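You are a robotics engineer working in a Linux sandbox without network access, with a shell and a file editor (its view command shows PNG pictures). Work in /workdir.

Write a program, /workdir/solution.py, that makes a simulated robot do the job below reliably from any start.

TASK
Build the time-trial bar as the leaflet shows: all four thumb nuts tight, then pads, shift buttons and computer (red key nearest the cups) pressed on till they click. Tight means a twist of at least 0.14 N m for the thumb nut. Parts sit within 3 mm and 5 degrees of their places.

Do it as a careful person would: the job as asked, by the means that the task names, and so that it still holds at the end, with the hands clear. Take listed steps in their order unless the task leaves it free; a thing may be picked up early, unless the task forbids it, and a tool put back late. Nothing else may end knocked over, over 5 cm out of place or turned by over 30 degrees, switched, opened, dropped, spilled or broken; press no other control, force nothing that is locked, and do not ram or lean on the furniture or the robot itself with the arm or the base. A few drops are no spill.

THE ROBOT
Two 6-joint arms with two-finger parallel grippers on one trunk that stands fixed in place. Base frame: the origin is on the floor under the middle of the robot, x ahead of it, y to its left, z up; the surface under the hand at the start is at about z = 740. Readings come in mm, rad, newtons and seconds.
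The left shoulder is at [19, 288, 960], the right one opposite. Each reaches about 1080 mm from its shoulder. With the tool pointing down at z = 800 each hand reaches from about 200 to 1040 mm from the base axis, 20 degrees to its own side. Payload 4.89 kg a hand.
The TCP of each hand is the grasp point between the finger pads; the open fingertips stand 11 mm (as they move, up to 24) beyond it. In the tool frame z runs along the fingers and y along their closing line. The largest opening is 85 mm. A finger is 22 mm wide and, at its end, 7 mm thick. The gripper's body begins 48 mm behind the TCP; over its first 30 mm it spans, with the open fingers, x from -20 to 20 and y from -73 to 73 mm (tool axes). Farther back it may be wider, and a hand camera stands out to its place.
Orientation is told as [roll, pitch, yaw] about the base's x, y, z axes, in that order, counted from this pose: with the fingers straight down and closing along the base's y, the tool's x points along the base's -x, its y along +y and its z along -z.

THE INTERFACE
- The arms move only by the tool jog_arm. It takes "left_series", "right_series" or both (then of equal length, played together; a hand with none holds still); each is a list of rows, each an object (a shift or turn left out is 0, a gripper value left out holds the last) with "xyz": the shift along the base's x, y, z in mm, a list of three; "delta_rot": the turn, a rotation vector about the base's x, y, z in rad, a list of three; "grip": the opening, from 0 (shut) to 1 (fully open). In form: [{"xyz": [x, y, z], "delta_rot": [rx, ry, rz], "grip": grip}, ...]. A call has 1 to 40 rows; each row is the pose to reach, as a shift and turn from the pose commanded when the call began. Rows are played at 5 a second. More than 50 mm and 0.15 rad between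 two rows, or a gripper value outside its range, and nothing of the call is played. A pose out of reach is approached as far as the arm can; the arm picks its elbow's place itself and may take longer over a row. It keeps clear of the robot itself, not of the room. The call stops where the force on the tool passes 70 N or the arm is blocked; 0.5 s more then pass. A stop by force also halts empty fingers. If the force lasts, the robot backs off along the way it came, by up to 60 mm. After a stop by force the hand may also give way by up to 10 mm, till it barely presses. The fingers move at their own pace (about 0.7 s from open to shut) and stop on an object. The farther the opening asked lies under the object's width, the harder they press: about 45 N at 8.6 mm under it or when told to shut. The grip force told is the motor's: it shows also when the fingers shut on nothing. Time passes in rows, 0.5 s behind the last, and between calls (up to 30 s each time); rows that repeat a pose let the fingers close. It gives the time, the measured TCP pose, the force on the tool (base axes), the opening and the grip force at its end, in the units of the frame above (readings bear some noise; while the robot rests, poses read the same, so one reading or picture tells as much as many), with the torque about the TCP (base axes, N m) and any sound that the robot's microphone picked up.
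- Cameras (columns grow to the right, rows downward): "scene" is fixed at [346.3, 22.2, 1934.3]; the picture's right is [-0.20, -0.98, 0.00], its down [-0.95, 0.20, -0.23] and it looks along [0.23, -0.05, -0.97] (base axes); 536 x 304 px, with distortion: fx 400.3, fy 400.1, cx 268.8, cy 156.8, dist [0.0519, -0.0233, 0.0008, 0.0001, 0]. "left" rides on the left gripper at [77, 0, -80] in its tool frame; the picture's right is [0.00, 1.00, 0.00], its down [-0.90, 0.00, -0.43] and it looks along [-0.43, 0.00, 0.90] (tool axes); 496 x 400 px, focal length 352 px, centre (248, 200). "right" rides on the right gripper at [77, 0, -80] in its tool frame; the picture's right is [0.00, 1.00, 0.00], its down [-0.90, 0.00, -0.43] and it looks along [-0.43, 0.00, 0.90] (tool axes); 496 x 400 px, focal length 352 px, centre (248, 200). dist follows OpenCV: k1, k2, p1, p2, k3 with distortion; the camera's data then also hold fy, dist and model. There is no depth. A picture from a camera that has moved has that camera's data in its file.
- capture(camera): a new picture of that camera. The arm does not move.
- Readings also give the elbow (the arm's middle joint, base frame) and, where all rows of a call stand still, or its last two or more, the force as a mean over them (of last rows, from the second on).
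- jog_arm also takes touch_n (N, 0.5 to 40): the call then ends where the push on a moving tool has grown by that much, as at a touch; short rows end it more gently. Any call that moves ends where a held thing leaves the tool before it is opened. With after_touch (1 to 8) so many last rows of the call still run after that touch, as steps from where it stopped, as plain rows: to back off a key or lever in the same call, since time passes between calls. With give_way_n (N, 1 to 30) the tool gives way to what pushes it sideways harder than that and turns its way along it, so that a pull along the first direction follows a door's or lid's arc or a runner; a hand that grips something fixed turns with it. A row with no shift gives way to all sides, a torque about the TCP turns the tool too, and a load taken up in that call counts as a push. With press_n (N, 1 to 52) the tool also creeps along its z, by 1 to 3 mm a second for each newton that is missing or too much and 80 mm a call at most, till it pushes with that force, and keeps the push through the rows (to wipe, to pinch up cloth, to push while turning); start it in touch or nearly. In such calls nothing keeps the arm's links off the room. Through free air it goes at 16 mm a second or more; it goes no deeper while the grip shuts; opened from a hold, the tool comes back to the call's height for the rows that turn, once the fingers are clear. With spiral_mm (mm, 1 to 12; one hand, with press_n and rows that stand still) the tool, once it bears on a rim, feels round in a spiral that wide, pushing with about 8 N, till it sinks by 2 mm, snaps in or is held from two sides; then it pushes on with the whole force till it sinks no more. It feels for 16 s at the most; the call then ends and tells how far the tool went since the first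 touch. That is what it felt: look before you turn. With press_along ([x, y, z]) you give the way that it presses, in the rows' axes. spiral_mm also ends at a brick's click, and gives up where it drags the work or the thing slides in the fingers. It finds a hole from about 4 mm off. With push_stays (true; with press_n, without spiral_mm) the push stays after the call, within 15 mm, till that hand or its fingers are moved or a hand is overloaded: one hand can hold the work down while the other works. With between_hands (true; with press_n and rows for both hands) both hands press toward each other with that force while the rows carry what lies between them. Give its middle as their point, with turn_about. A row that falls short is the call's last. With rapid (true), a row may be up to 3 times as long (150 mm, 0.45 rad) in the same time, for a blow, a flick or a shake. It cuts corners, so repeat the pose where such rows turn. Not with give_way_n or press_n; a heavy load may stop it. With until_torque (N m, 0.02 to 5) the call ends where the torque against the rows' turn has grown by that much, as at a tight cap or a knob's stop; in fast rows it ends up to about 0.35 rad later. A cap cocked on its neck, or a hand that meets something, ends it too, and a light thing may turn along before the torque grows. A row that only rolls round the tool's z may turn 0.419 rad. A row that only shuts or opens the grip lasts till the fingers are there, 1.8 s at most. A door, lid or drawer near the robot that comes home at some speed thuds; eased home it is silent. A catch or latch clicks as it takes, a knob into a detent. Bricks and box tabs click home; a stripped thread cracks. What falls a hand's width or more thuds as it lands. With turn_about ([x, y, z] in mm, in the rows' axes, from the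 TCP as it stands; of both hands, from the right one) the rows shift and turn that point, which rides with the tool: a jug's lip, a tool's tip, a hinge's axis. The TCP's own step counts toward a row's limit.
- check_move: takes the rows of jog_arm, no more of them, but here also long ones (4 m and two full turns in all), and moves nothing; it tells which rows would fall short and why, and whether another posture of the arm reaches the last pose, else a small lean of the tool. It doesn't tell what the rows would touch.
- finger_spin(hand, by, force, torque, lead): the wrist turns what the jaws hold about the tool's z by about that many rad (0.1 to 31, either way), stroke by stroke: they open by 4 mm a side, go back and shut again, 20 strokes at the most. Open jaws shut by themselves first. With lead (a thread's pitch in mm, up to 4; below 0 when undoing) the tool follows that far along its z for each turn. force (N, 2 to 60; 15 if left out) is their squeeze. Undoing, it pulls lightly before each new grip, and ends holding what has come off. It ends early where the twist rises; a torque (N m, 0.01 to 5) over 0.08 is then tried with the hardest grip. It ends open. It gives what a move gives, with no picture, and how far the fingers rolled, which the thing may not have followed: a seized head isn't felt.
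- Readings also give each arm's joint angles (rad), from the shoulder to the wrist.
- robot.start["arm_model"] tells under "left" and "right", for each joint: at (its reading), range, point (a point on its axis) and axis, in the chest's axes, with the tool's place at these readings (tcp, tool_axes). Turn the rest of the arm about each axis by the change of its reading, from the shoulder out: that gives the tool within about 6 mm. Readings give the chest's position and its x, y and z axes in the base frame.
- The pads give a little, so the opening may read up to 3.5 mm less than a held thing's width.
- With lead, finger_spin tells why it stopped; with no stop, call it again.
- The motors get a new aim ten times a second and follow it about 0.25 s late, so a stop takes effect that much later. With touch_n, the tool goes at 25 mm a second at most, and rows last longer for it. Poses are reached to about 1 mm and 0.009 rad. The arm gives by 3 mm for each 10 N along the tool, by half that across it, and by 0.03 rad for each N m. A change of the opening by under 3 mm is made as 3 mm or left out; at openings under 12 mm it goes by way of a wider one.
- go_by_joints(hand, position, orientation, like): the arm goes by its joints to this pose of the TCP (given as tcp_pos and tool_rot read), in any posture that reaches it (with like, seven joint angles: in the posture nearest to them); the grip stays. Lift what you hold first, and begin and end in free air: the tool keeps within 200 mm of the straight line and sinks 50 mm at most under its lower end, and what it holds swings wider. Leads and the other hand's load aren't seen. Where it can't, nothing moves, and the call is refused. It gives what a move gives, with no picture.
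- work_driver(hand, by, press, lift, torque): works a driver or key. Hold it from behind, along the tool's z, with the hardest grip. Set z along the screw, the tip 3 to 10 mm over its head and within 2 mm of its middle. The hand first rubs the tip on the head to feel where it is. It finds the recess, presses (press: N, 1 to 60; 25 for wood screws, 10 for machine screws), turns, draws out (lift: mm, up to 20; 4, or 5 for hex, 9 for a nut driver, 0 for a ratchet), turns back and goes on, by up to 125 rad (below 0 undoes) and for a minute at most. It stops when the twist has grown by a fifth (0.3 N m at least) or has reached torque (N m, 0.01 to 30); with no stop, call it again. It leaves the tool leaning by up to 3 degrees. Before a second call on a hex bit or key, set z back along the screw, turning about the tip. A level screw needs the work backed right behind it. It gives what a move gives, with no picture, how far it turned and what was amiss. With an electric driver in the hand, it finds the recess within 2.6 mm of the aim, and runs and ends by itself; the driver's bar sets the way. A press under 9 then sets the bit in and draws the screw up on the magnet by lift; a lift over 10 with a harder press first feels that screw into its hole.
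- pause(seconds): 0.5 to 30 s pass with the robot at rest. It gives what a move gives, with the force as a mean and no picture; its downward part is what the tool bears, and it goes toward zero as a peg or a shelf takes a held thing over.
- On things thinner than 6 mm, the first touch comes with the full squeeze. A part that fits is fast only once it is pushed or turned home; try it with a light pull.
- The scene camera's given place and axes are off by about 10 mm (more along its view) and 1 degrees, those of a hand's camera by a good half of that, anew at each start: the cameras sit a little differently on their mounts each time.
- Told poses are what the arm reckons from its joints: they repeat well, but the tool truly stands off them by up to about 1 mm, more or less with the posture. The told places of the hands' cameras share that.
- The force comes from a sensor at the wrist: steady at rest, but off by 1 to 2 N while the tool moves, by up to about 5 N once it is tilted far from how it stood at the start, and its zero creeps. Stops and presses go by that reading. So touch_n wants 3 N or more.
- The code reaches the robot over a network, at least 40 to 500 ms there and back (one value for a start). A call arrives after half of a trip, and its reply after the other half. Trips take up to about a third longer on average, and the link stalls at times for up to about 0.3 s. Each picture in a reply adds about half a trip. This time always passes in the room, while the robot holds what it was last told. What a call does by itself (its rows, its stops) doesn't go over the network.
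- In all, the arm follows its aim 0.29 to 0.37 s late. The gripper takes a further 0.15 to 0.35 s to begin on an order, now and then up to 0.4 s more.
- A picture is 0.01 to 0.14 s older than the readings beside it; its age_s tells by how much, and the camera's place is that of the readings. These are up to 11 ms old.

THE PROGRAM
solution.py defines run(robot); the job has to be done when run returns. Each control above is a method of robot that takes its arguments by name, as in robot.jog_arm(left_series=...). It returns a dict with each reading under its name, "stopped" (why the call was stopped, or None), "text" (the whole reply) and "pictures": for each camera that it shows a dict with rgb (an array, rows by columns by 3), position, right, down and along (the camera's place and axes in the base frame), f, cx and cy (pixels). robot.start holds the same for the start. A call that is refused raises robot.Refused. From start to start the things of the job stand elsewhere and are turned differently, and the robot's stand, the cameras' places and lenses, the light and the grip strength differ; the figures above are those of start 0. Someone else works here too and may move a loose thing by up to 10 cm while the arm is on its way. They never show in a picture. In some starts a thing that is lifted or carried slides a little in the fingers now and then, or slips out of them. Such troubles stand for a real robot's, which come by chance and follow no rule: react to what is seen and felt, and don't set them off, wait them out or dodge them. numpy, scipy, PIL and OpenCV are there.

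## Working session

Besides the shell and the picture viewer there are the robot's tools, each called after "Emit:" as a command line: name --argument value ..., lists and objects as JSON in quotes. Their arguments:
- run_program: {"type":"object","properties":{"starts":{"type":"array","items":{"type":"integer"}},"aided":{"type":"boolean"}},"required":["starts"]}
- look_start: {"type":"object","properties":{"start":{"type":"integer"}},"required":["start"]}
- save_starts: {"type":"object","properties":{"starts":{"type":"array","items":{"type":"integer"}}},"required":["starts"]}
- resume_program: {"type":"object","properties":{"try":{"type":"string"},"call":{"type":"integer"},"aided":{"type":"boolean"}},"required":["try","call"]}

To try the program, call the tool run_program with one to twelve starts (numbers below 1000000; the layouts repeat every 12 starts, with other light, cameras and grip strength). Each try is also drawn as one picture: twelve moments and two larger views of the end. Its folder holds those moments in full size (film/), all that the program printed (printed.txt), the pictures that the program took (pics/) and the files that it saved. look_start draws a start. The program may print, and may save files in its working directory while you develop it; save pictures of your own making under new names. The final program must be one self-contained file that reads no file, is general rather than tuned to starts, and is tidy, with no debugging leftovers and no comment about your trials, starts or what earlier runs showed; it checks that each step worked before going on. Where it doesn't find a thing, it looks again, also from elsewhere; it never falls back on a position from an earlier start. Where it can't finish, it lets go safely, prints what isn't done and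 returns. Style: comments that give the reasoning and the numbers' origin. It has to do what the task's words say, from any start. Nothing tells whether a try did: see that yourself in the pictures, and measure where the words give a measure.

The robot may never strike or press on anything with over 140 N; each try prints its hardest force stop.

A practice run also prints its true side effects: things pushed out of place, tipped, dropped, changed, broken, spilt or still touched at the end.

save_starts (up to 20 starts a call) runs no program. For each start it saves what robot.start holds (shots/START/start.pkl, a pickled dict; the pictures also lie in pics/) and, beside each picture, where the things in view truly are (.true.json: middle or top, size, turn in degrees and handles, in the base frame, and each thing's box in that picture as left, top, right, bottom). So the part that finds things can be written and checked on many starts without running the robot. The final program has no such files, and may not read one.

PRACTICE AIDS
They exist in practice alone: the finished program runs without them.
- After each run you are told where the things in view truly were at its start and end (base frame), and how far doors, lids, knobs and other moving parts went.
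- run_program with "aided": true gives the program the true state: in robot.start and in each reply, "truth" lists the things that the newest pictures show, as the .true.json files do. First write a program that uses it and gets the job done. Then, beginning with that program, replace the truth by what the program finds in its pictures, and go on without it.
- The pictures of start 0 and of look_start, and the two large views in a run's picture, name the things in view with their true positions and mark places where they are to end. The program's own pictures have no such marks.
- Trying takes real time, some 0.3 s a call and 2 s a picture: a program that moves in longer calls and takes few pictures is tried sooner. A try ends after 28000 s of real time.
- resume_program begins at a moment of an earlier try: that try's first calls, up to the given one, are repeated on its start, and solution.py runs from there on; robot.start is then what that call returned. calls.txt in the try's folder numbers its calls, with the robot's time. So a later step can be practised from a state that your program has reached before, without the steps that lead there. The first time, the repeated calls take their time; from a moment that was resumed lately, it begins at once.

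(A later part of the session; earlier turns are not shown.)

```bash
cd /workdir; cat src/b_models.py
```

```text
# ---------------------------------------------------------------------------------------------
# The kit. Sizes in mm, measured on the parts. Each part's origin is the middle of its underside
# (between its holes, if it has any); x points forward as the part sits on the bar.
# ---------------------------------------------------------------------------------------------

TABLE_Z = 740.0
STUD_X, STUD_Y, STUD_TOP = 22.0, 55.0, 144.0    # four M6 studs
LEAFLET_WIDTH = 420.0
PUCK_X, SOCKET_X = 92.0, 172.0                  # the computer's mount; an extension's open tip


def holes(z, ys=(0,)):
    return [level(circle(3.3, x, y, 16), z) for x in (-STUD_X, STUD_X) for y in ys]


def stand_shape():
    wing = [(-27, 66), (-13.5, 75.5), (13.5, 75.5), (24.3, 66), (13.5, 56.7), (-13.5, 56.7)]
    solids = [box((-49.7, 49.7), (-69.7, 69.7), (0, 10)), prism(circle(14.2), 10, 43), prism(circle(20), 43, 74.5),
              [(x, y, z) for x, z in wing for y in (-186, 186)]]
    for side in (-1, 1):
        y = 186 * side
        solids += [prism(rounded(84, 28, 14, 0, STUD_Y * side), 60.3, 80),
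                   tube((-30, y, 66), (105, y, 66), 12), tube((105, y, 66), (135, y, 80), 12)]
        for end in (-1, 1):
            solids += [prism(circle(3, STUD_X * end, STUD_Y * side, 16), 80, STUD_TOP),
                       prism(circle(9, 38 * end, 58 * side), 10, 11.5)]
    return Shape(solids, spacing=4.0)


def riser_shape(height):
    return Shape([prism(rounded(84, 28, 14), 0, height)], holes(height) + holes(0))


def bridge_shape():
    lobes = [prism(rounded(84, 28, 14, 0, y), 0, 8) for y in (-STUD_Y, STUD_Y)]
    return Shape(lobes + [box((-12.7, 12.7), (-STUD_Y, STUD_Y), (0, 8)), box((0, PUCK_X), (-11.8, 11.8), (0, 8)),
                          prism(circle(16, PUCK_X), 0, 8), prism(circle(11, PUCK_X), 8, 12)],
                 holes(8, (-STUD_Y, STUD_Y)) + holes(0, (-STUD_Y, STUD_Y)))


def extension_shape():
    return Shape([prism(rounded(122, 28, 14, 1), 0, 12), tube((50, 0, 11.5), (128, 0, 11.5), 10.7),
                  tube((128, 0, 11.5), (168, 0, 39.3), 10.7), prism(circle(11.5, SOCKET_X), 47, 88)],
                 holes(12) + holes(0) + [level(circle(8.6, SOCKET_X), 88)])


def cup_shape():
    # Pairs of outer and inner (y, z) along the half profile: foot, knee and rim of the wall.
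    profile = [[(29.5, 0), (29, 4)], [(39, 7.5), (36.4, 9.6)], [(42, 19.2), (38.9, 19.8)]]
    strips = [[(side * y, z) for side in (-1, 1) for y, z in profile[0]]]
    strips += [[(side * y, z) for y, z in a + b] for side in (-1, 1) for a, b in zip(profile, profile[1:])]
    return Shape([[(x, y, z) for x in (-45, 45) for y, z in strip] for strip in strips], holes(4) + holes(0))


def button_shape():
    head = np.r_[prism(circle(11.6), 9, 20), level(circle(9.7), 22)]
    return Shape([prism(circle(7.5), 0, 9), head], [level(circle(6), 22.3)])


def computer_shape():
    def patch(x0, x1, y):
        return level(np.array([(x0, -y), (x1, -y), (x1, y), (x0, y)]), 18.2)
    return Shape([prism(rounded(68, 46, 7.5), 0, 18)], [patch(-17, 29, 18), patch(-29, -22, 13)])


def leaflet_shape():
    """A board that leans back over a base sheet; the origin is the middle of its lower edge."""
    profile = [(0, 0), (0, 2), (152, 266), (155, 264), (200, 0)]
    return Shape([[(x, y, z) for x, z in profile for y in (-LEAFLET_WIDTH / 2, LEAFLET_WIDTH / 2)]], spacing=12.0)


STAND, LEAFLET = stand_shape(), leaflet_shape()


class Hold(NamedTuple):
    """A place to pinch a part, in the part's frame."""
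    centre: tuple
    axis: tuple             # the fingers close along it
    width: float
    bite: float             # how far the fingertips reach past the centre
    seats: bool = False     # whether the part can go onto its seat in this hold


def across(xs, z, width, bite, y=0.0):
    """Holds across a part that runs along x, the best first."""
    return [Hold((x, y, z), (0, 1, 0), width, bite) for x in xs]


def around(x, z, width, bite):
    """Holds on a round part."""
    return [Hold((x, 0, z), (-np.sin(a), np.cos(a), 0), width, bite) for a in np.radians(range(0, 180, 30))]


def seating(holds):
    return [hold._replace(seats=True) for hold in holds]


def cup_holds(xs):
    """A cup is as wide as the open hand, so it is taken by one wall, which leans out by 14.4 degrees."""
    return [Hold((x, side * 39.1, 15), (0, side * 0.9686, -0.2487), 3, 4) for x in xs for side in (1, -1)]


class Kind:
    """One sort of part. Seats and heights are in the stand's frame."""

    def __init__(self, name, shape, colour, symmetry, seats, fastening, entry, holds):
        self.name, self.shape, self.colour, self.holds = name, shape, colour, holds
        self.symmetry = symmetry        # in how many turns about its z it looks alike; 12 for round
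        self.seats = [pose(seat) for seat in seats]
        self.fastening = fastening
        self.entry = entry              # the height of its underside where it meets studs, socket or rim
        self.skin = shape.skin(5.0)
        self.radius = norm(shape.corners[:, :2]).max()

    def alike(self, where):
        return [where @ flat(0, 0, 0, 2 * np.pi * k / self.symmetry) for k in range(self.symmetry)]


def pair(z, x=0.0):
    return [(x, STUD_Y, z), (x, -STUD_Y, z)]


# In the order of the leaflet's steps. Each seat lies on top of the part before.
KINDS = [
    Kind("red riser", riser_shape(20), "red", 2, pair(80), "stack", STUD_TOP,
         seating(across((0,), 10, 28, 6)) + across((-20, 20), 10, 28, 6)),
    Kind("silver riser", riser_shape(10), "silver", 2, pair(100), "stack", STUD_TOP,
         seating(across((0,), 5, 28, 3)) + across((-20, 20), 5, 28, 3)),
    Kind("bridge", bridge_shape(), "blue", 1, [(0, 0, 110)], "stack", STUD_TOP,
         seating(across((30, 45), 4, 23.6, 2.5)) + across((60,), 4, 23.6, 2.5) + around(PUCK_X, 4, 32, 2.5)[:1]
         + [hold for y in (-STUD_Y, STUD_Y) for hold in across((28, -28), 4, 28, 2.5, y)]),
    Kind("extension", extension_shape(), "black", 1, pair(118), "stack", STUD_TOP,
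         seating(across((38,), 6, 28, 3.5)) + across((80, 112), 11.5, 21.4, 7) + across((5, -30), 6, 28, 3.5)
         + around(SOCKET_X, 70, 23, 10)),
    Kind("cup", cup_shape(), "white", 2, pair(130), "stack", STUD_TOP, seating(cup_holds((0,))) + cup_holds((-28, 28))),
    Kind("thumb nut", Shape([prism(circle(10), 0, 12)], [level(circle(3.5, n=16), z) for z in (0, 12)]),
         "yellow", 12, pair(134, -STUD_X) + pair(134, STUD_X), "screw", STUD_TOP, seating(around(0, 7, 20, 3.5))),
    Kind("pad", Shape([prism(rounded(87.4, 53.6, 2.5), 0, 20.5)]), "dark", 2, pair(134), "click", 150,
         seating(across((0,), 15, 53.6, 4)) + across((-25, 25), 12, 53.6, 6)),
    Kind("shift button", button_shape(), "orange", 12, pair(197, SOCKET_X), "click", 206,
         seating(around(0, 15, 23.2, 4))),
    Kind("computer", computer_shape(), "any", 1, [(PUCK_X, 0, 118)], "click", 122,
         seating(across((0,), 11, 46, 5)) + across((-15, 15), 11, 46, 5))]


# ---------------------------------------------------------------------------------------------
# The hand, in the tool frame
# ---------------------------------------------------------------------------------------------

FULL_GAP = 85.0
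DOWN = np.diag([-1.0, 1, -1])                   # the tool's axes at roll = pitch = yaw = 0
CAMERA_MOUNT = pose((76.9, 0, -80.3), unit([(0, 1, 0), (-0.9028, 0, -0.43), (-0.43, 0, 0.9028)]).T)


def tip_reach(gap):
    """How far the fingertips stand beyond the TCP: they swing on 57.5 mm links, from 11 to 24 mm."""
    return np.sqrt(57.5 ** 2 - (gap / 2 - 5.5) ** 2) - 33


def finger_solids(gap):
    """Pad, back and linkage of both fingers."""
    g, t, s = gap / 2, tip_reach(gap), gap / FULL_GAP
    pieces = [(11, [(g, t), (g + 7, t), (g, t - 38), (g + 7, t - 38)]),
              (8, [(g + 7, t - 5), (g + 11.5, t - 8), (g + 14, t - 38), (g + 7, t - 38)]),
              (19, [(g, t - 38), (g + 14, t - 38), (g + 28, t - 42), (g + 32, t - 50),
                    (65 + 8 * s, -58 - 22 * s), (58 + 8 * s, -70 - 22 * s), (8, -75), (8, -62)])]
    return [[(x, side * y, z) for x in (-half, half) for y, z in outline]
            for side in (-1, 1) for half, outline in pieces]


BODY_SOLIDS = [[(x, y, z) for x in (-16, 16) for y, z in grid((-18, 18), (-47,)).tolist() + [(-43, -80), (43, -80), (-38, -100), (38, -100)]],
               prism(circle(39, n=12), -300, -95),
               [(x, y, z) for y in (-16, 16) for x, z in ((86, -78), (98, -103), (70, -115), (58, -92), (36, -125), (36, -112))]]
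```

```bash
cd /workdir; cat src/c_vision.py src/d_arm.py
```

```text
# ---------------------------------------------------------------------------------------------
# Seeing: shapes are fitted to the edges in pictures
# ---------------------------------------------------------------------------------------------

# Hue and its tolerance in degrees; brightness against the table's. Gloss and shade shift both a lot.
HUES = {"red": (0, 9), "orange": (20, 9), "yellow": (46, 11), "blue": (214, 14)}
GREYS = {"black": (0, 0.5), "dark": (0.35, 0.92), "silver": (0.3, 9), "white": (1.0, 9), "any": (0, 9)}


def ramp(value, zero, one):
    return np.clip((value - zero) / (one - zero), 0, 1)


@functools.cache
def fingers(gap):
    return Body(finger_solids(gap))


class Sight:
    """What a hand camera has in view from one tool pose. It follows the arm's latest calibration."""

    def __init__(self, arm, tool, gap):
        self.arm, self.tool = arm, tool
        self.fingers = (fingers(round(gap)), tool)
        self.focal = arm.lens["f"]
        self.centre = np.array([arm.lens["cx"], arm.lens["cy"]]) - 0.5
        self.size = np.array(np.shape(arm.lens["rgb"])[1::-1])

    @property
    def camera(self):
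        return self.tool @ CAMERA_MOUNT @ self.arm.camera_error

    def project(self, points):
        """Pixels of points in the base frame; far off the picture for points behind the camera."""
        q = apply(inv(self.camera), points)
        return self.focal * q[..., :2] / np.maximum(q[..., 2:], 1e-2) + self.centre

    def shows(self, points, others=(), grow=1.0):
        """Which points lie in the picture, hidden neither by the fingers nor by the other things."""
        pixels = self.project(points)
        seen = np.all((pixels > 3) & (pixels < self.size - 4), axis=1)
        for shape, where in (self.fingers, *others):
            if seen.any():
                back = inv(where)
                seen[seen] = ~shape.hides(apply(back, points[seen]), apply(back, self.camera[:3, 3]), grow)
        return seen

    def share(self, shape, where, others):
        """How much of the shape is in the picture and not hidden by other things."""
        return self.shows(apply(where, shape.points[::1 + len(shape.points) // 40]), others).mean()


class View(Sight):
    """One picture of a hand camera."""

    def __init__(self, picture, arm):
        axes = Rotation.from_matrix(np.array([picture["right"], picture["down"], picture["along"]]).T)
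        super().__init__(arm, pose(picture["position"], axes.as_matrix()) @ inv(CAMERA_MOUNT), arm.gap)
        self.rgb = np.asarray(picture["rgb"])
        # Blur acts on light, not on stored values: only in linear light does an edge keep its place.
        self.light = cv2.GaussianBlur((self.rgb.astype(np.float32) / 255) ** 2.2, (0, 0), 0.6)
        self.tints = {}

    def clear_of(self, things):
        """A mask of the pixels that show neither the fingers nor any of these things."""
        mask = np.ones(self.rgb.shape[:2], np.uint8)
        for shape, where in (self.fingers, *things):
            to_camera = inv(self.camera) @ where
            for solid in shape.solids:
                q = apply(to_camera, solid.corners)
                if (q[:, 2] > 5).any():
                    pixels = self.focal * q[:, :2] / np.maximum(q[:, 2:], 5) + self.centre
                    cv2.fillConvexPoly(mask, cv2.convexHull(pixels.round().astype(np.int32)), 0)
        return cv2.erode(mask, np.ones((7, 7)), borderValue=0).astype(np.float32)

    def tone(self):
        """The picture with the grey of the table, which fills most of it, scaled to 1."""
        image = self.light ** (1 / 2.2)
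        bright = image[200:][image[200:].mean(2) > 0.12]
        return image / np.median(bright, axis=0) if len(bright) else image

    def tint(self, colour):
        """How well each pixel has this colour, from 0 to 1."""
        if colour not in self.tints:
            hue, saturation, value = cv2.split(cv2.cvtColor(self.tone, cv2.COLOR_RGB2HSV))
            if colour in HUES:
                middle, half_width = HUES[colour]
                off = abs((hue - middle + 180) % 360 - 180)
                tint = ramp(off, half_width + 6, half_width) * ramp(saturation, 0.2, 0.35) * ramp(value, 0.1, 0.2)
            elif colour in GREYS:
                low, high = GREYS[colour]
                tint = ramp(value, low - 0.12, low) * ramp(value, high + 0.12, high) * ramp(saturation * value, 0.25, 0.15)
            else:
                tint = self.bare()
            self.tints[colour] = (255 * tint).astype(np.uint8)
        return self.tints[colour] / np.float32(255)

    def bare(self):
        """A mask of the pixels that show bare table: wide smooth patches of its grey, and shade."""
        image = cv2.GaussianBlur(np.log(self.tone + 0.15), (0, 0), 1.0)
        slope = sum(cv2.Sobel(image, -1, *order, scale=1 / 8) ** 2 for order in ((0, 1), (1, 0))).mean(2) ** 0.5
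        value = self.tone.mean(2)
        smooth = (slope < 0.025) & (value > 0.3) & (np.ptp(self.tone, axis=2) < 0.2)
        labels, count = ndimage.label(ndimage.binary_erosion(smooth, border_value=1))
        wide = (np.bincount(labels.ravel()) > 500) & (ndimage.mean(value, labels, np.arange(count + 1)) < 1.19)
        return ndimage.binary_dilation((labels > 0) & (wide[labels] | (value < 0.8)), iterations=2)

    def sample(self, image, pixels):
        pixels = np.clip(pixels, -5, 5000).astype(np.float32)
        return cv2.remap(image, pixels[..., 0], pixels[..., 1], cv2.INTER_CUBIC, borderMode=cv2.BORDER_REPLICATE)


class EdgeMatch:
    """A shape's visible edge points in one view, each with the picture's edge next to it."""

    def __init__(self, view, shape, where, others, reach):
        self.view = view
        index, outline = shape.edges_seen(apply(inv(where), view.camera[:3, 3]))
        seen = view.shows(apply(where, shape.points[index]), others)
        index, self.outline = index[seen], outline[seen]
        self.points, self.is_mark = shape.points[index], shape.is_mark[index]
        self.count = len(index)
        if not self.count:
            return
        pixels = view.project(apply(where, self.points))
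        step = view.project(apply(where, self.points + 0.1 * shape.tangents[index])) - pixels
        self.normals = unit(step[:, ::-1] * [-1, 1])
        self.length = 10 * norm(step) * shape.lengths[index]                # in pixels
        self.scale = view.focal / norm(apply(where, self.points) - view.camera[:3, 3])     # pixels a mm
        offsets = np.arange(-reach - 1.5, reach + 1.51, 0.5)
        profile = view.sample(view.light, pixels[:, None] + offsets[:, None] * self.normals[:, None])
        rise = profile[:, 2:] - profile[:, :-2]
        slope, offsets = norm(rise), offsets[2:-2]
        # Contrast in grey levels per pixel, so that dark edges count as they do for the eye.
        contrast = (116 * slope / (np.maximum(profile[:, 1:-1].mean(2), 0) + 0.003) ** 0.55)[:, 1:-1]
        peaks = (slope[:, 1:-1] >= slope[:, 2:]) & (slope[:, 1:-1] > slope[:, :-2])
        merit = peaks * np.minimum(contrast, 40) * np.exp(-0.7 * (offsets / reach) ** 2)
        rows, k = np.arange(self.count), merit.argmax(1)
        a, b, c = (slope[rows, k + i] for i in range(3))
        self.offset = offsets[k] + np.clip(0.25 * (a - c) / np.minimum(a - 2 * b + c, -1e-9), -0.25, 0.25)
        self.found = pixels + self.offset[:, None] * self.normals
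        self.strength = np.clip((contrast[rows, k] - 4) / 12, 0, 1) * peaks[rows, k]
        self.polarity = np.sign(rise[rows, k + 1].sum(1))

    def linearised(self, where, about):
        """Misses along the normals, and their change with a small move of the shape and of the camera."""
        to_camera = inv(self.view.camera) @ where
        q = apply(to_camera, self.points)
        miss = np.einsum("ij,ij->i", self.view.project(apply(where, self.points)) - self.found, self.normals)
        by_q = np.c_[self.normals, -np.einsum("ij,ij->i", self.normals, q[:, :2]) / q[:, 2]]
        by_q *= self.view.focal / q[:, 2:]
        by_point = by_q @ (to_camera @ about)[:3, :3]
        return miss, np.c_[by_point, np.cross(apply(inv(about), self.points), by_point)], -np.c_[by_q, np.cross(q, by_q)]


# How far a pose on the table may differ from its guess, along and about x, y, z (mm, rad).
ON_TABLE = (30, 30, 0.7, 0.003, 0.003, 0.5)
VIEW_NOISE = 0.5        # px: the told pose of each single view is off by about that
EDGE_NOISE = 1.0        # px for 3 px of edge; above their scatter, since neighbours err together


def fit(shape, guess, views, others=(), freedom=ON_TABLE, reaches=(6, 3, 2, 1.5), about=np.eye(4), calibrate=False):
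    """The pose near the guess at which the shape's edges lie best on those of the pictures.

    The freedom counts along and about the axes of about, a pose in the shape's frame.
    With calibrate, the error of the camera's mount is solved for too. Returns the pose and the
    edge matches of the last round.
    """
    where, matches = guess, []
    for reach in reaches:
        matches = [m for m in (EdgeMatch(v, shape, where, others, reach) for v in views) if m.count]
        if not matches:
            break
        # Unknowns: pose (6), camera mount (6), a shift of all edges to their dark side, a shift per view.
        blocks = []
        for i, m in enumerate(matches):
            miss, by_pose, by_camera = m.linearised(where, about)
            by_view = np.zeros((m.count, 2 * len(matches)))
            by_view[:, 2 * i:2 * i + 2] = m.normals
            weight = m.strength * np.minimum(m.length / 3, 1.5) / EDGE_NOISE ** 2
            blocks.append(np.c_[miss, weight, by_pose, by_camera, m.polarity, by_view])
        table = np.vstack(blocks)
        miss, weight, jacobian = table[:, 0], table[:, 1], table[:, 2:]
        spread = np.r_[freedom, np.array([10, 10, 10, 0.02, 0.02, 0.02]) * (1 if calibrate else 1e-6), 0.3,
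                       np.full(2 * len(matches), VIEW_NOISE / 4 if len(matches) > 1 else 1e-4)]
        so_far = inv(guess @ about) @ where @ about
        drift = np.zeros(len(spread))
        drift[:6] = np.r_[so_far[:3, 3], turn_between(np.eye(4), so_far)]
        x = np.zeros(len(spread))
        for _ in range(6):
            w = weight / (1 + ((miss + jacobian @ x) / (reach / 3)) ** 2)
            x = -np.linalg.solve(jacobian.T @ (jacobian * w[:, None]) + np.diag(spread ** -2.0),
                                 jacobian.T @ (w * miss) + drift / spread ** 2)
        where = where @ about @ pose(x[:3], x[3:6]) @ inv(about)
        if calibrate:
            views[0].arm.camera_error = views[0].arm.camera_error @ pose(x[6:9], x[9:12])
    return where, matches


def support(matches):
    """The share of the visible outline and marks that has an edge of the picture on it."""
    hit = total = 0.0
    for m in matches:
        length = m.length * (m.outline | m.is_mark)
        hit += (length * m.strength * (abs(m.offset) < np.maximum(1.3, 0.6 * m.scale))).sum()
        total += length.sum()
    return hit / max(total, 20.0)


# ---------------------------------------------------------------------------------------------
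# One arm: its reach, its moves, its camera
# ---------------------------------------------------------------------------------------------

ROW_MM, ROW_RAD = 46.0, 0.135       # a little under what one row may take


class Trouble(Exception):
    """A step did not work out; the caller may look again and retry."""


class Arm:
    def __init__(self, robot, name):
        self.robot, self.name = robot, name
        self.side = 1 if name == "left" else -1
        self.reading = robot.start
        self.lens = robot.start["pictures"][name]
        self.heard = ""
        self.camera_error = np.eye(4)       # true camera pose in the frame of the told one
        self.tcp_bias = np.zeros(3)         # the TCP as the camera's pose implies it, less the told TCP
        self.stand = None                   # the stand's pose as this arm sees it; the arms differ by 1 to 3 mm
        self.latest = None                  # the picture taken since the last move, if any
        self.aim = self.tool                # the commanded pose, which rows count from
        model = robot.start["arm_model"][name]
        self.turning = [i for i, axis in enumerate(model["axis"]) if norm(axis) > 0.5]
        chest = pose(robot.start["chest position"], np.array(robot.start["chest axes"]).T)
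        self.zero = np.array(model["at"])[self.turning]
        self.limits = np.array(model["range"])[self.turning]
        self.pivots = apply(chest, np.array(model["point"])[self.turning])
        self.axes = unit(np.array(model["axis"])[self.turning]) @ chest[:3, :3].T
        self.home = chest @ pose(model["tcp"], Rotation.from_matrix(np.array(model["tool_axes"]).T).as_matrix())

    def read(self, key):
        return np.array(self.reading[f"{self.name}_{key}"], float)

    @property
    def tool(self):
        """The measured pose of the TCP, in the frame that this arm's pictures are told in."""
        if self.latest is not None:
            return self.latest.tool
        axes = Rotation.from_euler("xyz", self.read("tool_rot")).as_matrix() @ DOWN
        return pose(self.read("tcp_pos") + self.tcp_bias, axes)

    @property
    def gap(self):
        return float(np.clip(self.read("finger_gap"), 0, FULL_GAP))

    @property
    def joints(self):
        return self.read("joint angles")[self.turning]

    def forward(self, joints):
        """The tool's pose, and a point on and the direction of each joint's axis."""
        turns = Rotation.from_rotvec(self.axes * (joints - self.zero)[:, None]).as_matrix()
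        turn, shift, pivots, axes = np.eye(3), np.zeros(3), [], []
        for own, pivot, axis in zip(turns, self.pivots, self.axes):
            pivots.append(turn @ pivot + shift)
            axes.append(turn @ axis)
            turn = turn @ own
            shift = pivots[-1] - turn @ pivot
        return pose(shift, turn) @ self.home, np.array(pivots), np.array(axes)

    def solve(self, target, near=None):
        """Joint angles for a tool pose, or None if it is out of easy reach.

        With near, the wrist roll stays continuous with those angles; else any roll in range will do.
        """
        joints = (self.zero if near is None else near).copy()
        for _ in range(25):
            tool, pivots, axes = self.forward(joints)
            # The first five joints place the TCP and aim the fingers; the last one only rolls.
            miss = np.r_[target[:3, 3] - tool[:3, 3], 300 * (target[:3, 2] - tool[:3, 2])]
            if norm(miss) < 0.3:
                break
            jacobian = np.c_[np.cross(axes, tool[:3, 3] - pivots), 300 * np.cross(axes, tool[:3, 2])][:5].T
            step = np.linalg.solve(jacobian.T @ jacobian + 30 * np.eye(5), jacobian.T @ miss)
            joints[:5] += step * min(1, 0.5 / abs(step).max())
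            joints[2] = max(joints[2], 0.2)
        else:
            return None
        joints[5] += turn_between(tool, target) @ axes[5]
        if near is None:
            joints[5] = wrap(joints[5])
        # The model is good to 6 mm only, so the elbow keeps well short of straight.
        inside = np.all(joints > self.limits[:, 0] + 0.12) and np.all(joints < self.limits[:, 1] - 0.12)
        return joints if inside and joints[2] > 0.35 else None

    def body(self):
        """The hand and forearm where they are now, as a thing for the other arm to avoid."""
        pivots = self.forward(self.joints)[1]
        cube = 55 * grid((-1, 1), (-1, 1), (-1, 1))
        links = [np.r_[a + cube, b + cube] for a, b in zip(pivots[2:], pivots[3:])]
        return Body([apply(self.tool, s) for s in finger_solids(self.gap) + BODY_SOLIDS] + links), np.eye(4)

    def call(self, control, **arguments):
        self.reading = getattr(self.robot, control)(**arguments)
        self.heard += str(self.reading.get("heard") or "")
        self.latest = None
        self.aim = self.tool
        return self.reading

    def play(self, poses, gap=None, **options):
        """Plays poses as rows. Returns why it stopped, or None."""
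        for first in range(0, len(poses), 40):
            start, part = self.aim, poses[first:first + 40]
            rows = [{"xyz": (p[:3, 3] - start[:3, 3]).tolist(), "delta_rot": turn_between(start, p).tolist()}
                    for p in part]
            if gap is not None:
                rows[0]["grip"] = float(np.clip(gap / FULL_GAP, 0, 1))
            if self.call("jog_arm", **{f"{self.name}_series": rows}, **options)["stopped"]:
                break
            # The tool stops a few tenths of a mm off its aim, by chance. Taking each reading for
            # the aim would add up two such errors; a third of it only mends a lasting offset.
            distance, angle = gap_between(part[-1], self.tool)
            if distance < 2.5 and angle < 0.03 and "press_n" not in options:
                self.aim = blend(part[-1], self.tool, 0.33 if gap_between(start, part[-1])[0] > 1 else 0)
        return self.reading["stopped"]

    def rows_through(self, waypoints, step=ROW_MM):
        return [row for a, b in zip([self.aim, *waypoints], waypoints) for row in steps(a, b, step, ROW_RAD)]

    def travel(self, rows, gap=None):
        """Plays rows that should meet nothing."""
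        stopped = self.play(rows, gap)
        if stopped:
            raise Trouble(f"the {self.name} arm was stopped: {stopped}")
        if gap_between(rows[-1], self.tool)[0] > 8:
            raise Trouble(f"the {self.name} arm fell short")

    def exactly(self, target):
        """Goes to a pose close by, to 0.3 mm across.

        The arm doesn't act on steps under about 1 mm and ends each move off by chance. So it
        comes in from a little way off, again if need be.
        """
        for _ in range(5):
            self.travel(self.rows_through([shifted(target, (2.5, 2.5, 2.5)) @ pose(turn=(0.02, 0.02, 0.02)), target]))
            if norm((self.tool - target)[:2, 3]) < 0.3 and gap_between(target, self.tool)[1] < 0.006:
                break

    def grip(self, gap):
        self.play([self.aim], gap)

    def relax(self, free):
        """Backs off along the fingers till the force is as in free air. The arm gives 0.3 mm a newton."""
        for _ in range(4):
            along = self.aim[:3, 2]
            push = (free - self.read("force")) @ along
            if push < 4:
                break
            self.play(self.rows_through([shifted(self.aim, -0.3 * push * along)], 5))

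    def look(self):
        self.latest = View(self.robot.capture(camera=self.name)["pictures"][self.name], self)
        bias = self.latest.tool[:3, 3] - self.read("tcp_pos")
        self.aim, self.tcp_bias = shifted(self.aim, bias - self.tcp_bias), bias
        return self.latest
```

```bash
cd /workdir; cat src/e_find.py src/f_plan.py
```

```text
# ---------------------------------------------------------------------------------------------
# Finding: pictures are laid onto level planes, where a shape's outline is slid over them
# ---------------------------------------------------------------------------------------------

CELL, LEVEL, DIRECTIONS = 2.5, 5.0, 8       # mm across, mm in height, bins of edge direction


def pattern(shape, colour, rest=np.eye(4)):
    """Rows (x, y, z, direction) along the shape's outline and marks from above, and points of its colour."""
    corners = apply(rest, shape.corners)
    eye = apply(inv(rest), np.r_[corners[:, :2].mean(0), 5000])
    index, is_outline = shape.edges_seen(eye)
    tangents = shape.tangents[index] @ rest[:3, :3].T
    keep = (is_outline | shape.is_mark[index]) & (abs(tangents[:, 2]) < 0.9)
    edges = np.c_[apply(rest, shape.points[index]), np.arctan2(tangents[:, 1], tangents[:, 0])][keep]
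    chance = shape.lengths[index][keep]
    some = np.random.default_rng(0).choice(len(edges), min(60, len(edges)), replace=False, p=chance / chance.sum())
    return edges[some], {colour: apply(rest, shape.inside[:20])}


def leaflet_corner(side):
    """The pattern of one lower corner of a leaflet, which is seldom in view as a whole."""
    along, y = np.arange(0.0, 160, 10), side * LEAFLET_WIDTH / 2
    bottom = [(0, y - side * t, 0, np.pi / 2) for t in along]
    upright = [(0.57 * z, y, z, 0) for z in along // 40 * 20]
    # The bare table beside it tells the corner from the printed frames.
    return np.array(bottom + upright), {"white": np.array([(0.57 * z, y - side * (t + 10), z) for z in (10, 40) for t in along]),
                                        "bare": grid((10, 30), y + side * np.array([15, 30]), (0,))}


class TableMap:
    """What several views show together of a rectangle of the table and of the space above it."""

    def __init__(self, views, known, low, high):
        self.low = np.array(low, float)
        self.size = tuple(np.ceil((np.array(high) - low) / CELL).astype(int))
        self.views = [(view, view.clear_of(known)) for view in views]
        self.cache = {}

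    def layers(self, height):
        """For each view: a function that lays an image onto this level, where it is seen, and how far off."""
        cells = np.array([[0, CELL, self.low[0]], [CELL, 0, self.low[1]], [0, 0, TABLE_Z + height], [0, 0, 1]])
        rows, columns = (i.astype(np.float32) for i in np.ogrid[:self.size[0], :self.size[1]])
        for view, clear in self.views:
            to_camera = (inv(view.camera) @ cells)[:3]
            lens = np.array([[view.focal, 0, view.centre[0]], [0, view.focal, view.centre[1]], [0, 0, 1]])
            lay = functools.partial(cv2.warpPerspective, M=lens @ to_camera, dsize=self.size[::-1],
                                    flags=cv2.INTER_LINEAR | cv2.WARP_INVERSE_MAP)
            a, b, c = to_camera[2].astype(np.float32)
            depth = a * columns + b * rows + c
            seen = lay(clear) * (depth > 20)
            if seen.any():
                yield view, lay, seen, depth

    def mean(self, height, feature, channels=()):
        """A feature's mean over the views; near ones count more, as they show more."""
        total, weights = np.zeros(channels + self.size, np.float32), np.full(self.size, 0.02, np.float32)
        for view, lay, seen, depth in self.layers(height):
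            weight = seen / np.maximum(depth / 300, 1) ** 3
            total += weight * feature(view, lay)
            weights += weight
        return total / weights

    def edges(self, height):
        """For each direction, how clearly the views agree on an edge that runs that way."""
        def doubled_angle(view, lay):
            image = lay(np.log(view.tone + 0.15))
            dx, dy = (cv2.Sobel(image, -1, *order, scale=1 / 8) for order in ((0, 1), (1, 0)))
            add = np.ones((1, 3), np.float32)
            a, b = cv2.transform(dy * dy - dx * dx, add), cv2.transform(-2 * dx * dy, add)
            return np.array([a, b]) / (np.hypot(a, b) + 0.003)    # half weight at 3 % a cell: above soft shadows
        if height not in self.cache:
            a, b = self.mean(height, doubled_angle, (2,))
            angles = 2 * np.pi * np.arange(DIRECTIONS, dtype=np.float32) / DIRECTIONS
            self.cache[height] = [cv2.GaussianBlur(np.maximum(a * np.cos(t) + b * np.sin(t), 0), (0, 0), 0.6)
                                  for t in angles]
        return self.cache[height]

    def tints(self, height, colour):
        if (height, colour) not in self.cache:
            self.cache[height, colour] = self.mean(height, lambda view, lay: lay(view.tint(colour)))
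        return self.cache[height, colour]

    def along(self, images, points, yaw):
        """The mean over these points, each in its own image, for every place of the origin."""
        total = np.zeros(self.size, np.float32)
        for image, shift in zip(images, (apply(flat(0, 0, 0, yaw), points[:, :3])[:, :2] / CELL).round().astype(int)):
            if np.all(abs(shift) < self.size):
                target = tuple(slice(max(0, -s), n - max(0, s)) for s, n in zip(shift, self.size))
                total[target] += image[tuple(slice(max(0, s), n - max(0, -s)) for s, n in zip(shift, self.size))]
        return total / len(points)

    def search(self, edges, patches, yaws, count):
        """The poses on the table at which outline and colour suit a pattern best, with their scores."""
        step = LEVEL if np.ptp(edges[:, 2]) < 100 else 4 * LEVEL
        # Both long sides have to show: one alone could be any straight edge.
        sides = np.array_split(edges[edges[:, 1].argsort()], 2)
        best, best_yaw = np.zeros(self.size, np.float32), np.zeros(self.size)
        for yaw in yaws:
            score = np.ones(self.size, np.float32)
            for colour, points in patches.items():
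                score *= self.along([self.tints(2 * step * round(z / step / 2), colour) for z in points[:, 2]], points, yaw)
            for side in sides:
                fields = [self.edges(step * round(z / step))[round((direction + yaw) / np.pi * DIRECTIONS) % DIRECTIONS]
                          for z, direction in side[:, 2:]]
                score *= np.sqrt(self.along(fields, side, yaw))
            best_yaw[score > best] = yaw
            np.maximum(best, score, out=best)
        peaks = np.argwhere((best == cv2.dilate(best, np.ones((9, 9)))) & (best > 0.08))
        peaks = sorted(map(tuple, peaks), key=lambda cell: -best[cell])[:count]
        return [(float(best[cell]), flat(*(self.low + CELL * np.array(cell)), TABLE_Z, best_yaw[cell])) for cell in peaks]

    def long_line(self, axis, span, search):
        """Where, within search, an edge of the table lies that crosses this axis; None if none shows.

        Looks along the stretch of the other axis given by span, and allows for a skew of 2 degrees.
        """
        field = np.moveaxis(self.edges(0)[0 if axis else DIRECTIONS // 2], axis, 0)
        seen = np.moveaxis(self.mean(0, lambda view, lay: 1) > 0.5, axis, 0)
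        places, others = (self.low[i] + CELL * np.arange(self.size[i]) for i in (axis, 1 - axis))
        columns = np.flatnonzero((others > span[0]) & (others < span[1]))
        best = np.zeros(len(places))
        for skew in np.radians(np.arange(-2, 2.1, 0.5)):
            rows = np.arange(len(places))[:, None] + np.round(skew * (columns - columns.mean())).astype(int)
            rows = np.clip(rows, 0, len(places) - 1)
            best = np.maximum(best, field[rows, columns].sum(1) / np.maximum(seen[rows, columns].sum(1), 500 / CELL))
        best *= (places > min(search)) & (places < max(search))
        # A wall's foot has a second edge just behind, that of its shadow; take the nearer one.
        strong = places[best > max(0.36, 0.7 * best.max())]
        return strong[abs(strong - search[0]).argmin()] if len(strong) else None

    def clutter(self, low, high):
        """Solids round whatever stands between these corners and is not known.

        A place is taken if it is in view and next to no view shows bare table behind it.
        """
        heights = np.arange(2, 300, 10)
        cells = self.low + CELL * np.moveaxis(np.indices(self.size), 0, 2)[::2, ::2]
        taken = np.zeros((*cells.shape[:2], len(heights)), bool)
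        for k, height in enumerate(heights):
            views, bare = np.zeros((2, *self.size), np.float32)
            for view, lay, seen, _ in self.layers(height):
                views += seen
                bare += seen * lay(view.tint("bare"))
            taken[..., k] = ((views > (0.5 if k else 1.5)) & (bare < 0.15 * views))[::2, ::2]
        # Thin shreds are shadows and the like, and what is there stands on the table.
        taken[..., 0] &= np.all((cells > low) & (cells < high), axis=2)
        taken = ndimage.binary_opening(taken & taken[..., :1], np.ones((3, 3, 1)))
        labels = ndimage.label(taken)[0]
        index = np.argwhere(taken & np.isin(labels, labels[..., 0]))
        points = np.c_[cells[index[:, 0], index[:, 1]], TABLE_Z + heights[index[:, 2]] + 5]
        # One hull for each thing and each 60 mm square, so that none swallows a part beside it.
        group = np.unique(np.c_[labels[tuple(index.T)], index[:, :2] // 12], axis=0, return_inverse=True)[1].ravel()
        spread = grid((-1, 1), (-1, 1), (-10, 0))
        return [(points[group == g, None] + spread).reshape(-1, 3) for g in np.unique(group)]


def best_views(views, shape, where, others, count):
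    worth = [v.share(shape, where, others) / norm(v.camera[:3, 3] - where[:3, 3]) for v in views]
    return [views[i] for i in np.argsort(worth)[::-1][:count] if worth[i] > 0]


def colour_share(views, shape, where, colour, others):
    """How well the pixels that the shape would cover have its colour."""
    tints = []
    for view in views:
        points = apply(where, shape.inside)
        pixels = view.project(points[view.shows(points, others, 2.0)])
        if len(pixels):
            tints += view.sample(view.tint(colour), pixels[None])[0].tolist()
    return np.sum(tints) / max(len(tints), 5)


def examine(shape, colour, guess, views, others, freedom=ON_TABLE, reaches=(8, 5, 3, 2)):
    """Fits a shape near the guess. Returns how credible it is there, from 0 to 1, and its pose."""
    views = best_views(views, shape, guess, others, 4)
    where, matches = fit(shape, guess, views, others, freedom, reaches)
    return support(matches) * min(1.0, colour_share(views, shape, where, colour, others) / 0.7), where


# ---------------------------------------------------------------------------------------------
# Planning: where the hand, what it holds and the arm's links keep clear of everything
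# ---------------------------------------------------------------------------------------------

LINK_RADIUS = 70.0      # the wrist's housings stand out about that far from the joints
NEAR, WIDE = 4.0, 15.0  # room to keep in slow straight moves, and in fast ones
OVERHEAD = TABLE_Z + 240        # with the TCP at this height the hand clears all that is built


@functools.cache
def hand_skin(gap):
    solids = finger_solids(gap)
    return np.r_[Body(solids[:2] + solids[3:5]).skin(4), Body(solids[2::3]).skin(7), Body(BODY_SOLIDS).skin(11)]


class Load:
    """Points on the hand at one opening and on the part that it holds, in the tool frame."""

    def __init__(self, gap, kind=None, held=None):
        self.gap, self.holds = gap, kind is not None
        self.points = hand_skin(round(gap))
        # The hand's body is modelled more coarsely than the fingers, so it gets more room.
        self.slack = 4 * ramp(-self.points[:, 2], 10, 100)
        if kind:
            self.points = np.r_[self.points, apply(held, kind.skin)]
            self.slack = np.r_[self.slack, np.zeros(len(kind.skin))]

    def over_table(self, tool):
        return (apply(tool, self.points)[:, 2] - self.slack).min() - TABLE_Z


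def room_around(points, slack, things, up_to):
    """The least distance from the points to the things, less each point's slack; up_to at most."""
    least, reach = up_to, up_to + slack.max()
    low, high = points.min(0) - reach, points.max(0) + reach
    for body, where in things:
        bounds = apply(where, body.bounds)
        a, b = bounds.min(0), bounds.max(0)
        if np.all(a < high) and np.all(b > low):
            near = np.all((points > a - reach) & (points < b + reach), axis=1)
            if near.any():
                least = min(least, (body.distance(apply(inv(where), points[near]), reach) - slack[near]).min())
    return least


def swing(a, b, turn):
    """Rows from a to b that go round the vertical by this angle, which may be the long way."""
    back = flat(0, 0, 0, -turn) @ b
    n = int(max(gap_between(a, b)[0] / (0.8 * ROW_MM), (abs(turn) + gap_between(a, back)[1]) / ROW_RAD)) + 1
    return [pose(blend(a, b, s)[:3, 3], (flat(0, 0, 0, s * turn) @ blend(a, back, s))[:3, :3])
            for s in np.arange(1, n + 1) / n]


class Space:
    """The room that one arm has among some things."""

    def __init__(self, arm, things):
        self.arm, self.things = arm, things

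    def room(self, tools, load):
        points = np.vstack([apply(tool, load.points) for tool in tools])
        return room_around(points, np.tile(load.slack, len(tools)), self.things, WIDE + 1)

    def posture(self, tools, near=None):
        """The joint angles at the last of these poses, or None if the arm can't pass through them all."""
        for tool in tools:
            near = self.arm.solve(tool, near)
            if near is None:
                return None
            elbow, wrist, knuckle = self.arm.forward(near)[1][2:5]
            links = np.r_[np.linspace(elbow, wrist, 7), [knuckle]]
            if (links[:, 2].min() < TABLE_Z + LINK_RADIUS
                    or room_around(links, np.full(len(links), LINK_RADIUS), self.things, 1.0) < 0):
                return None
        return near

    def straight(self, start, end, load, need):
        return self.room(steps(start, end, 9, 0.05), load) >= need and self.posture([end]) is not None

    def way_out(self, tool, load, moves):
        """The first of these moves (each a list of shifts) after which the hand can rise freely.

        Returns its waypoints, or None. Where the hand starts tight, it only must not get tighter.
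        """
        need = min(NEAR, self.room([tool], load) - 0.5)
        for shifts in moves:
            path = [tool] + [shifted(tool, by) for by in np.cumsum(shifts, axis=0)]
            top = at_height(path[-1], max(OVERHEAD, path[-1][2, 3]))
            if (all(self.straight(a, b, load, need) for a, b in zip(path, path[1:]))
                    and self.straight(path[-1], top, load, NEAR)):
                return path[1:]
        return None

    def route(self, goal, load):
        """Rows from the arm's pose to the goal: up as little as will do, across, and down."""
        arm, start = self.arm, self.arm.aim
        there = self.posture([goal])
        if there is None:
            return None
        # The wrist can't roll all the way round, so the joints tell which way to turn.
        by_joints = ((there - arm.joints) * arm.axes[:, 2])[[0, 5]].sum()
        turn = by_joints + wrap(yaw_of(goal) - yaw_of(start) - by_joints)
        for height in np.arange(min(start[2, 3], goal[2, 3]), TABLE_Z + 500, 30):
            a, b = (at_height(end, max(end[2, 3], height)) for end in (start, goal))
            across = swing(a, b, turn)
            if (min(load.over_table(a), load.over_table(b)) > WIDE and self.room([a, *across], load) > WIDE
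                    and self.posture(across[::-3][::-1], arm.joints) is not None):
                # The arm lags by 0.3 s and would cut the corners, so they are held for a moment.
                up = steps(start, a, ROW_MM, ROW_RAD) + [a] if height > start[2, 3] else []
                down = [b, b] + steps(b, goal, ROW_MM, ROW_RAD) if height > goal[2, 3] else []
                return up + across + down
        return None


def backwards(tool):
    """Moves that draw the hand back along its fingers."""
    return [[-length * tool[:3, 2]] for length in (70, 110, 160)]


def lifts(tool):
    """Moves that take a part off the table: up, back, or just off the table and out sideways."""
    sideways = [[(0, 0, 5), (length * np.cos(a), length * np.sin(a), 0), (0, 0, 30)]
                for length in (15, 30, 50, 80, 120) for a in np.radians(range(0, 360, 30))]
    return [[(0, 0, 35)], *backwards(tool), *sideways]


def grasps(kind, where):
    """Tool poses that pinch a part which lies so, each with its hold and its pitch about the closing line."""
    for hold in kind.holds:
        centre, axis = apply(where, hold.centre), where[:3, :3] @ hold.axis
        if abs(axis[2]) > 0.4:
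            continue
        for y, pitch in itertools.product((axis, -axis), np.radians((0, 12, -12, 24, -24, 36, -36, 48, -48, 58, -58))):
            z = Rotation.from_rotvec(pitch * y).apply(unit(y[2] * y - [0, 0, 1]))
            x = np.cross(y, z)
            # A leaning finger is lowest at one corner; the pinch moves there, 7 of its 11 mm off the middle.
            tip = centre + hold.bite * z + 7 * np.clip(x[2] / 0.6, -1, 1) * x
            tip[2] = max(tip[2], TABLE_Z + 1.5 + 11 * abs(x[2]) + 16 * abs(y[2]))
            yield pose(tip - tip_reach(hold.width) * z, np.c_[x, y, z]), hold, abs(pitch)


def viewpoints(target, distance):
    """Tool poses from which the camera has the target this far ahead, just under the fingertips."""
    in_tool = apply(CAMERA_MOUNT, distance * unit((0, 0.1, 1)))
    for pitch, yaw in itertools.product(np.radians((0, -20, 25)), np.radians(range(0, 360, 45))):
        axes = Rotation.from_euler("yz", (-pitch, yaw)).as_matrix() @ DOWN
        yield pose(target - axes @ in_tool, axes)
```

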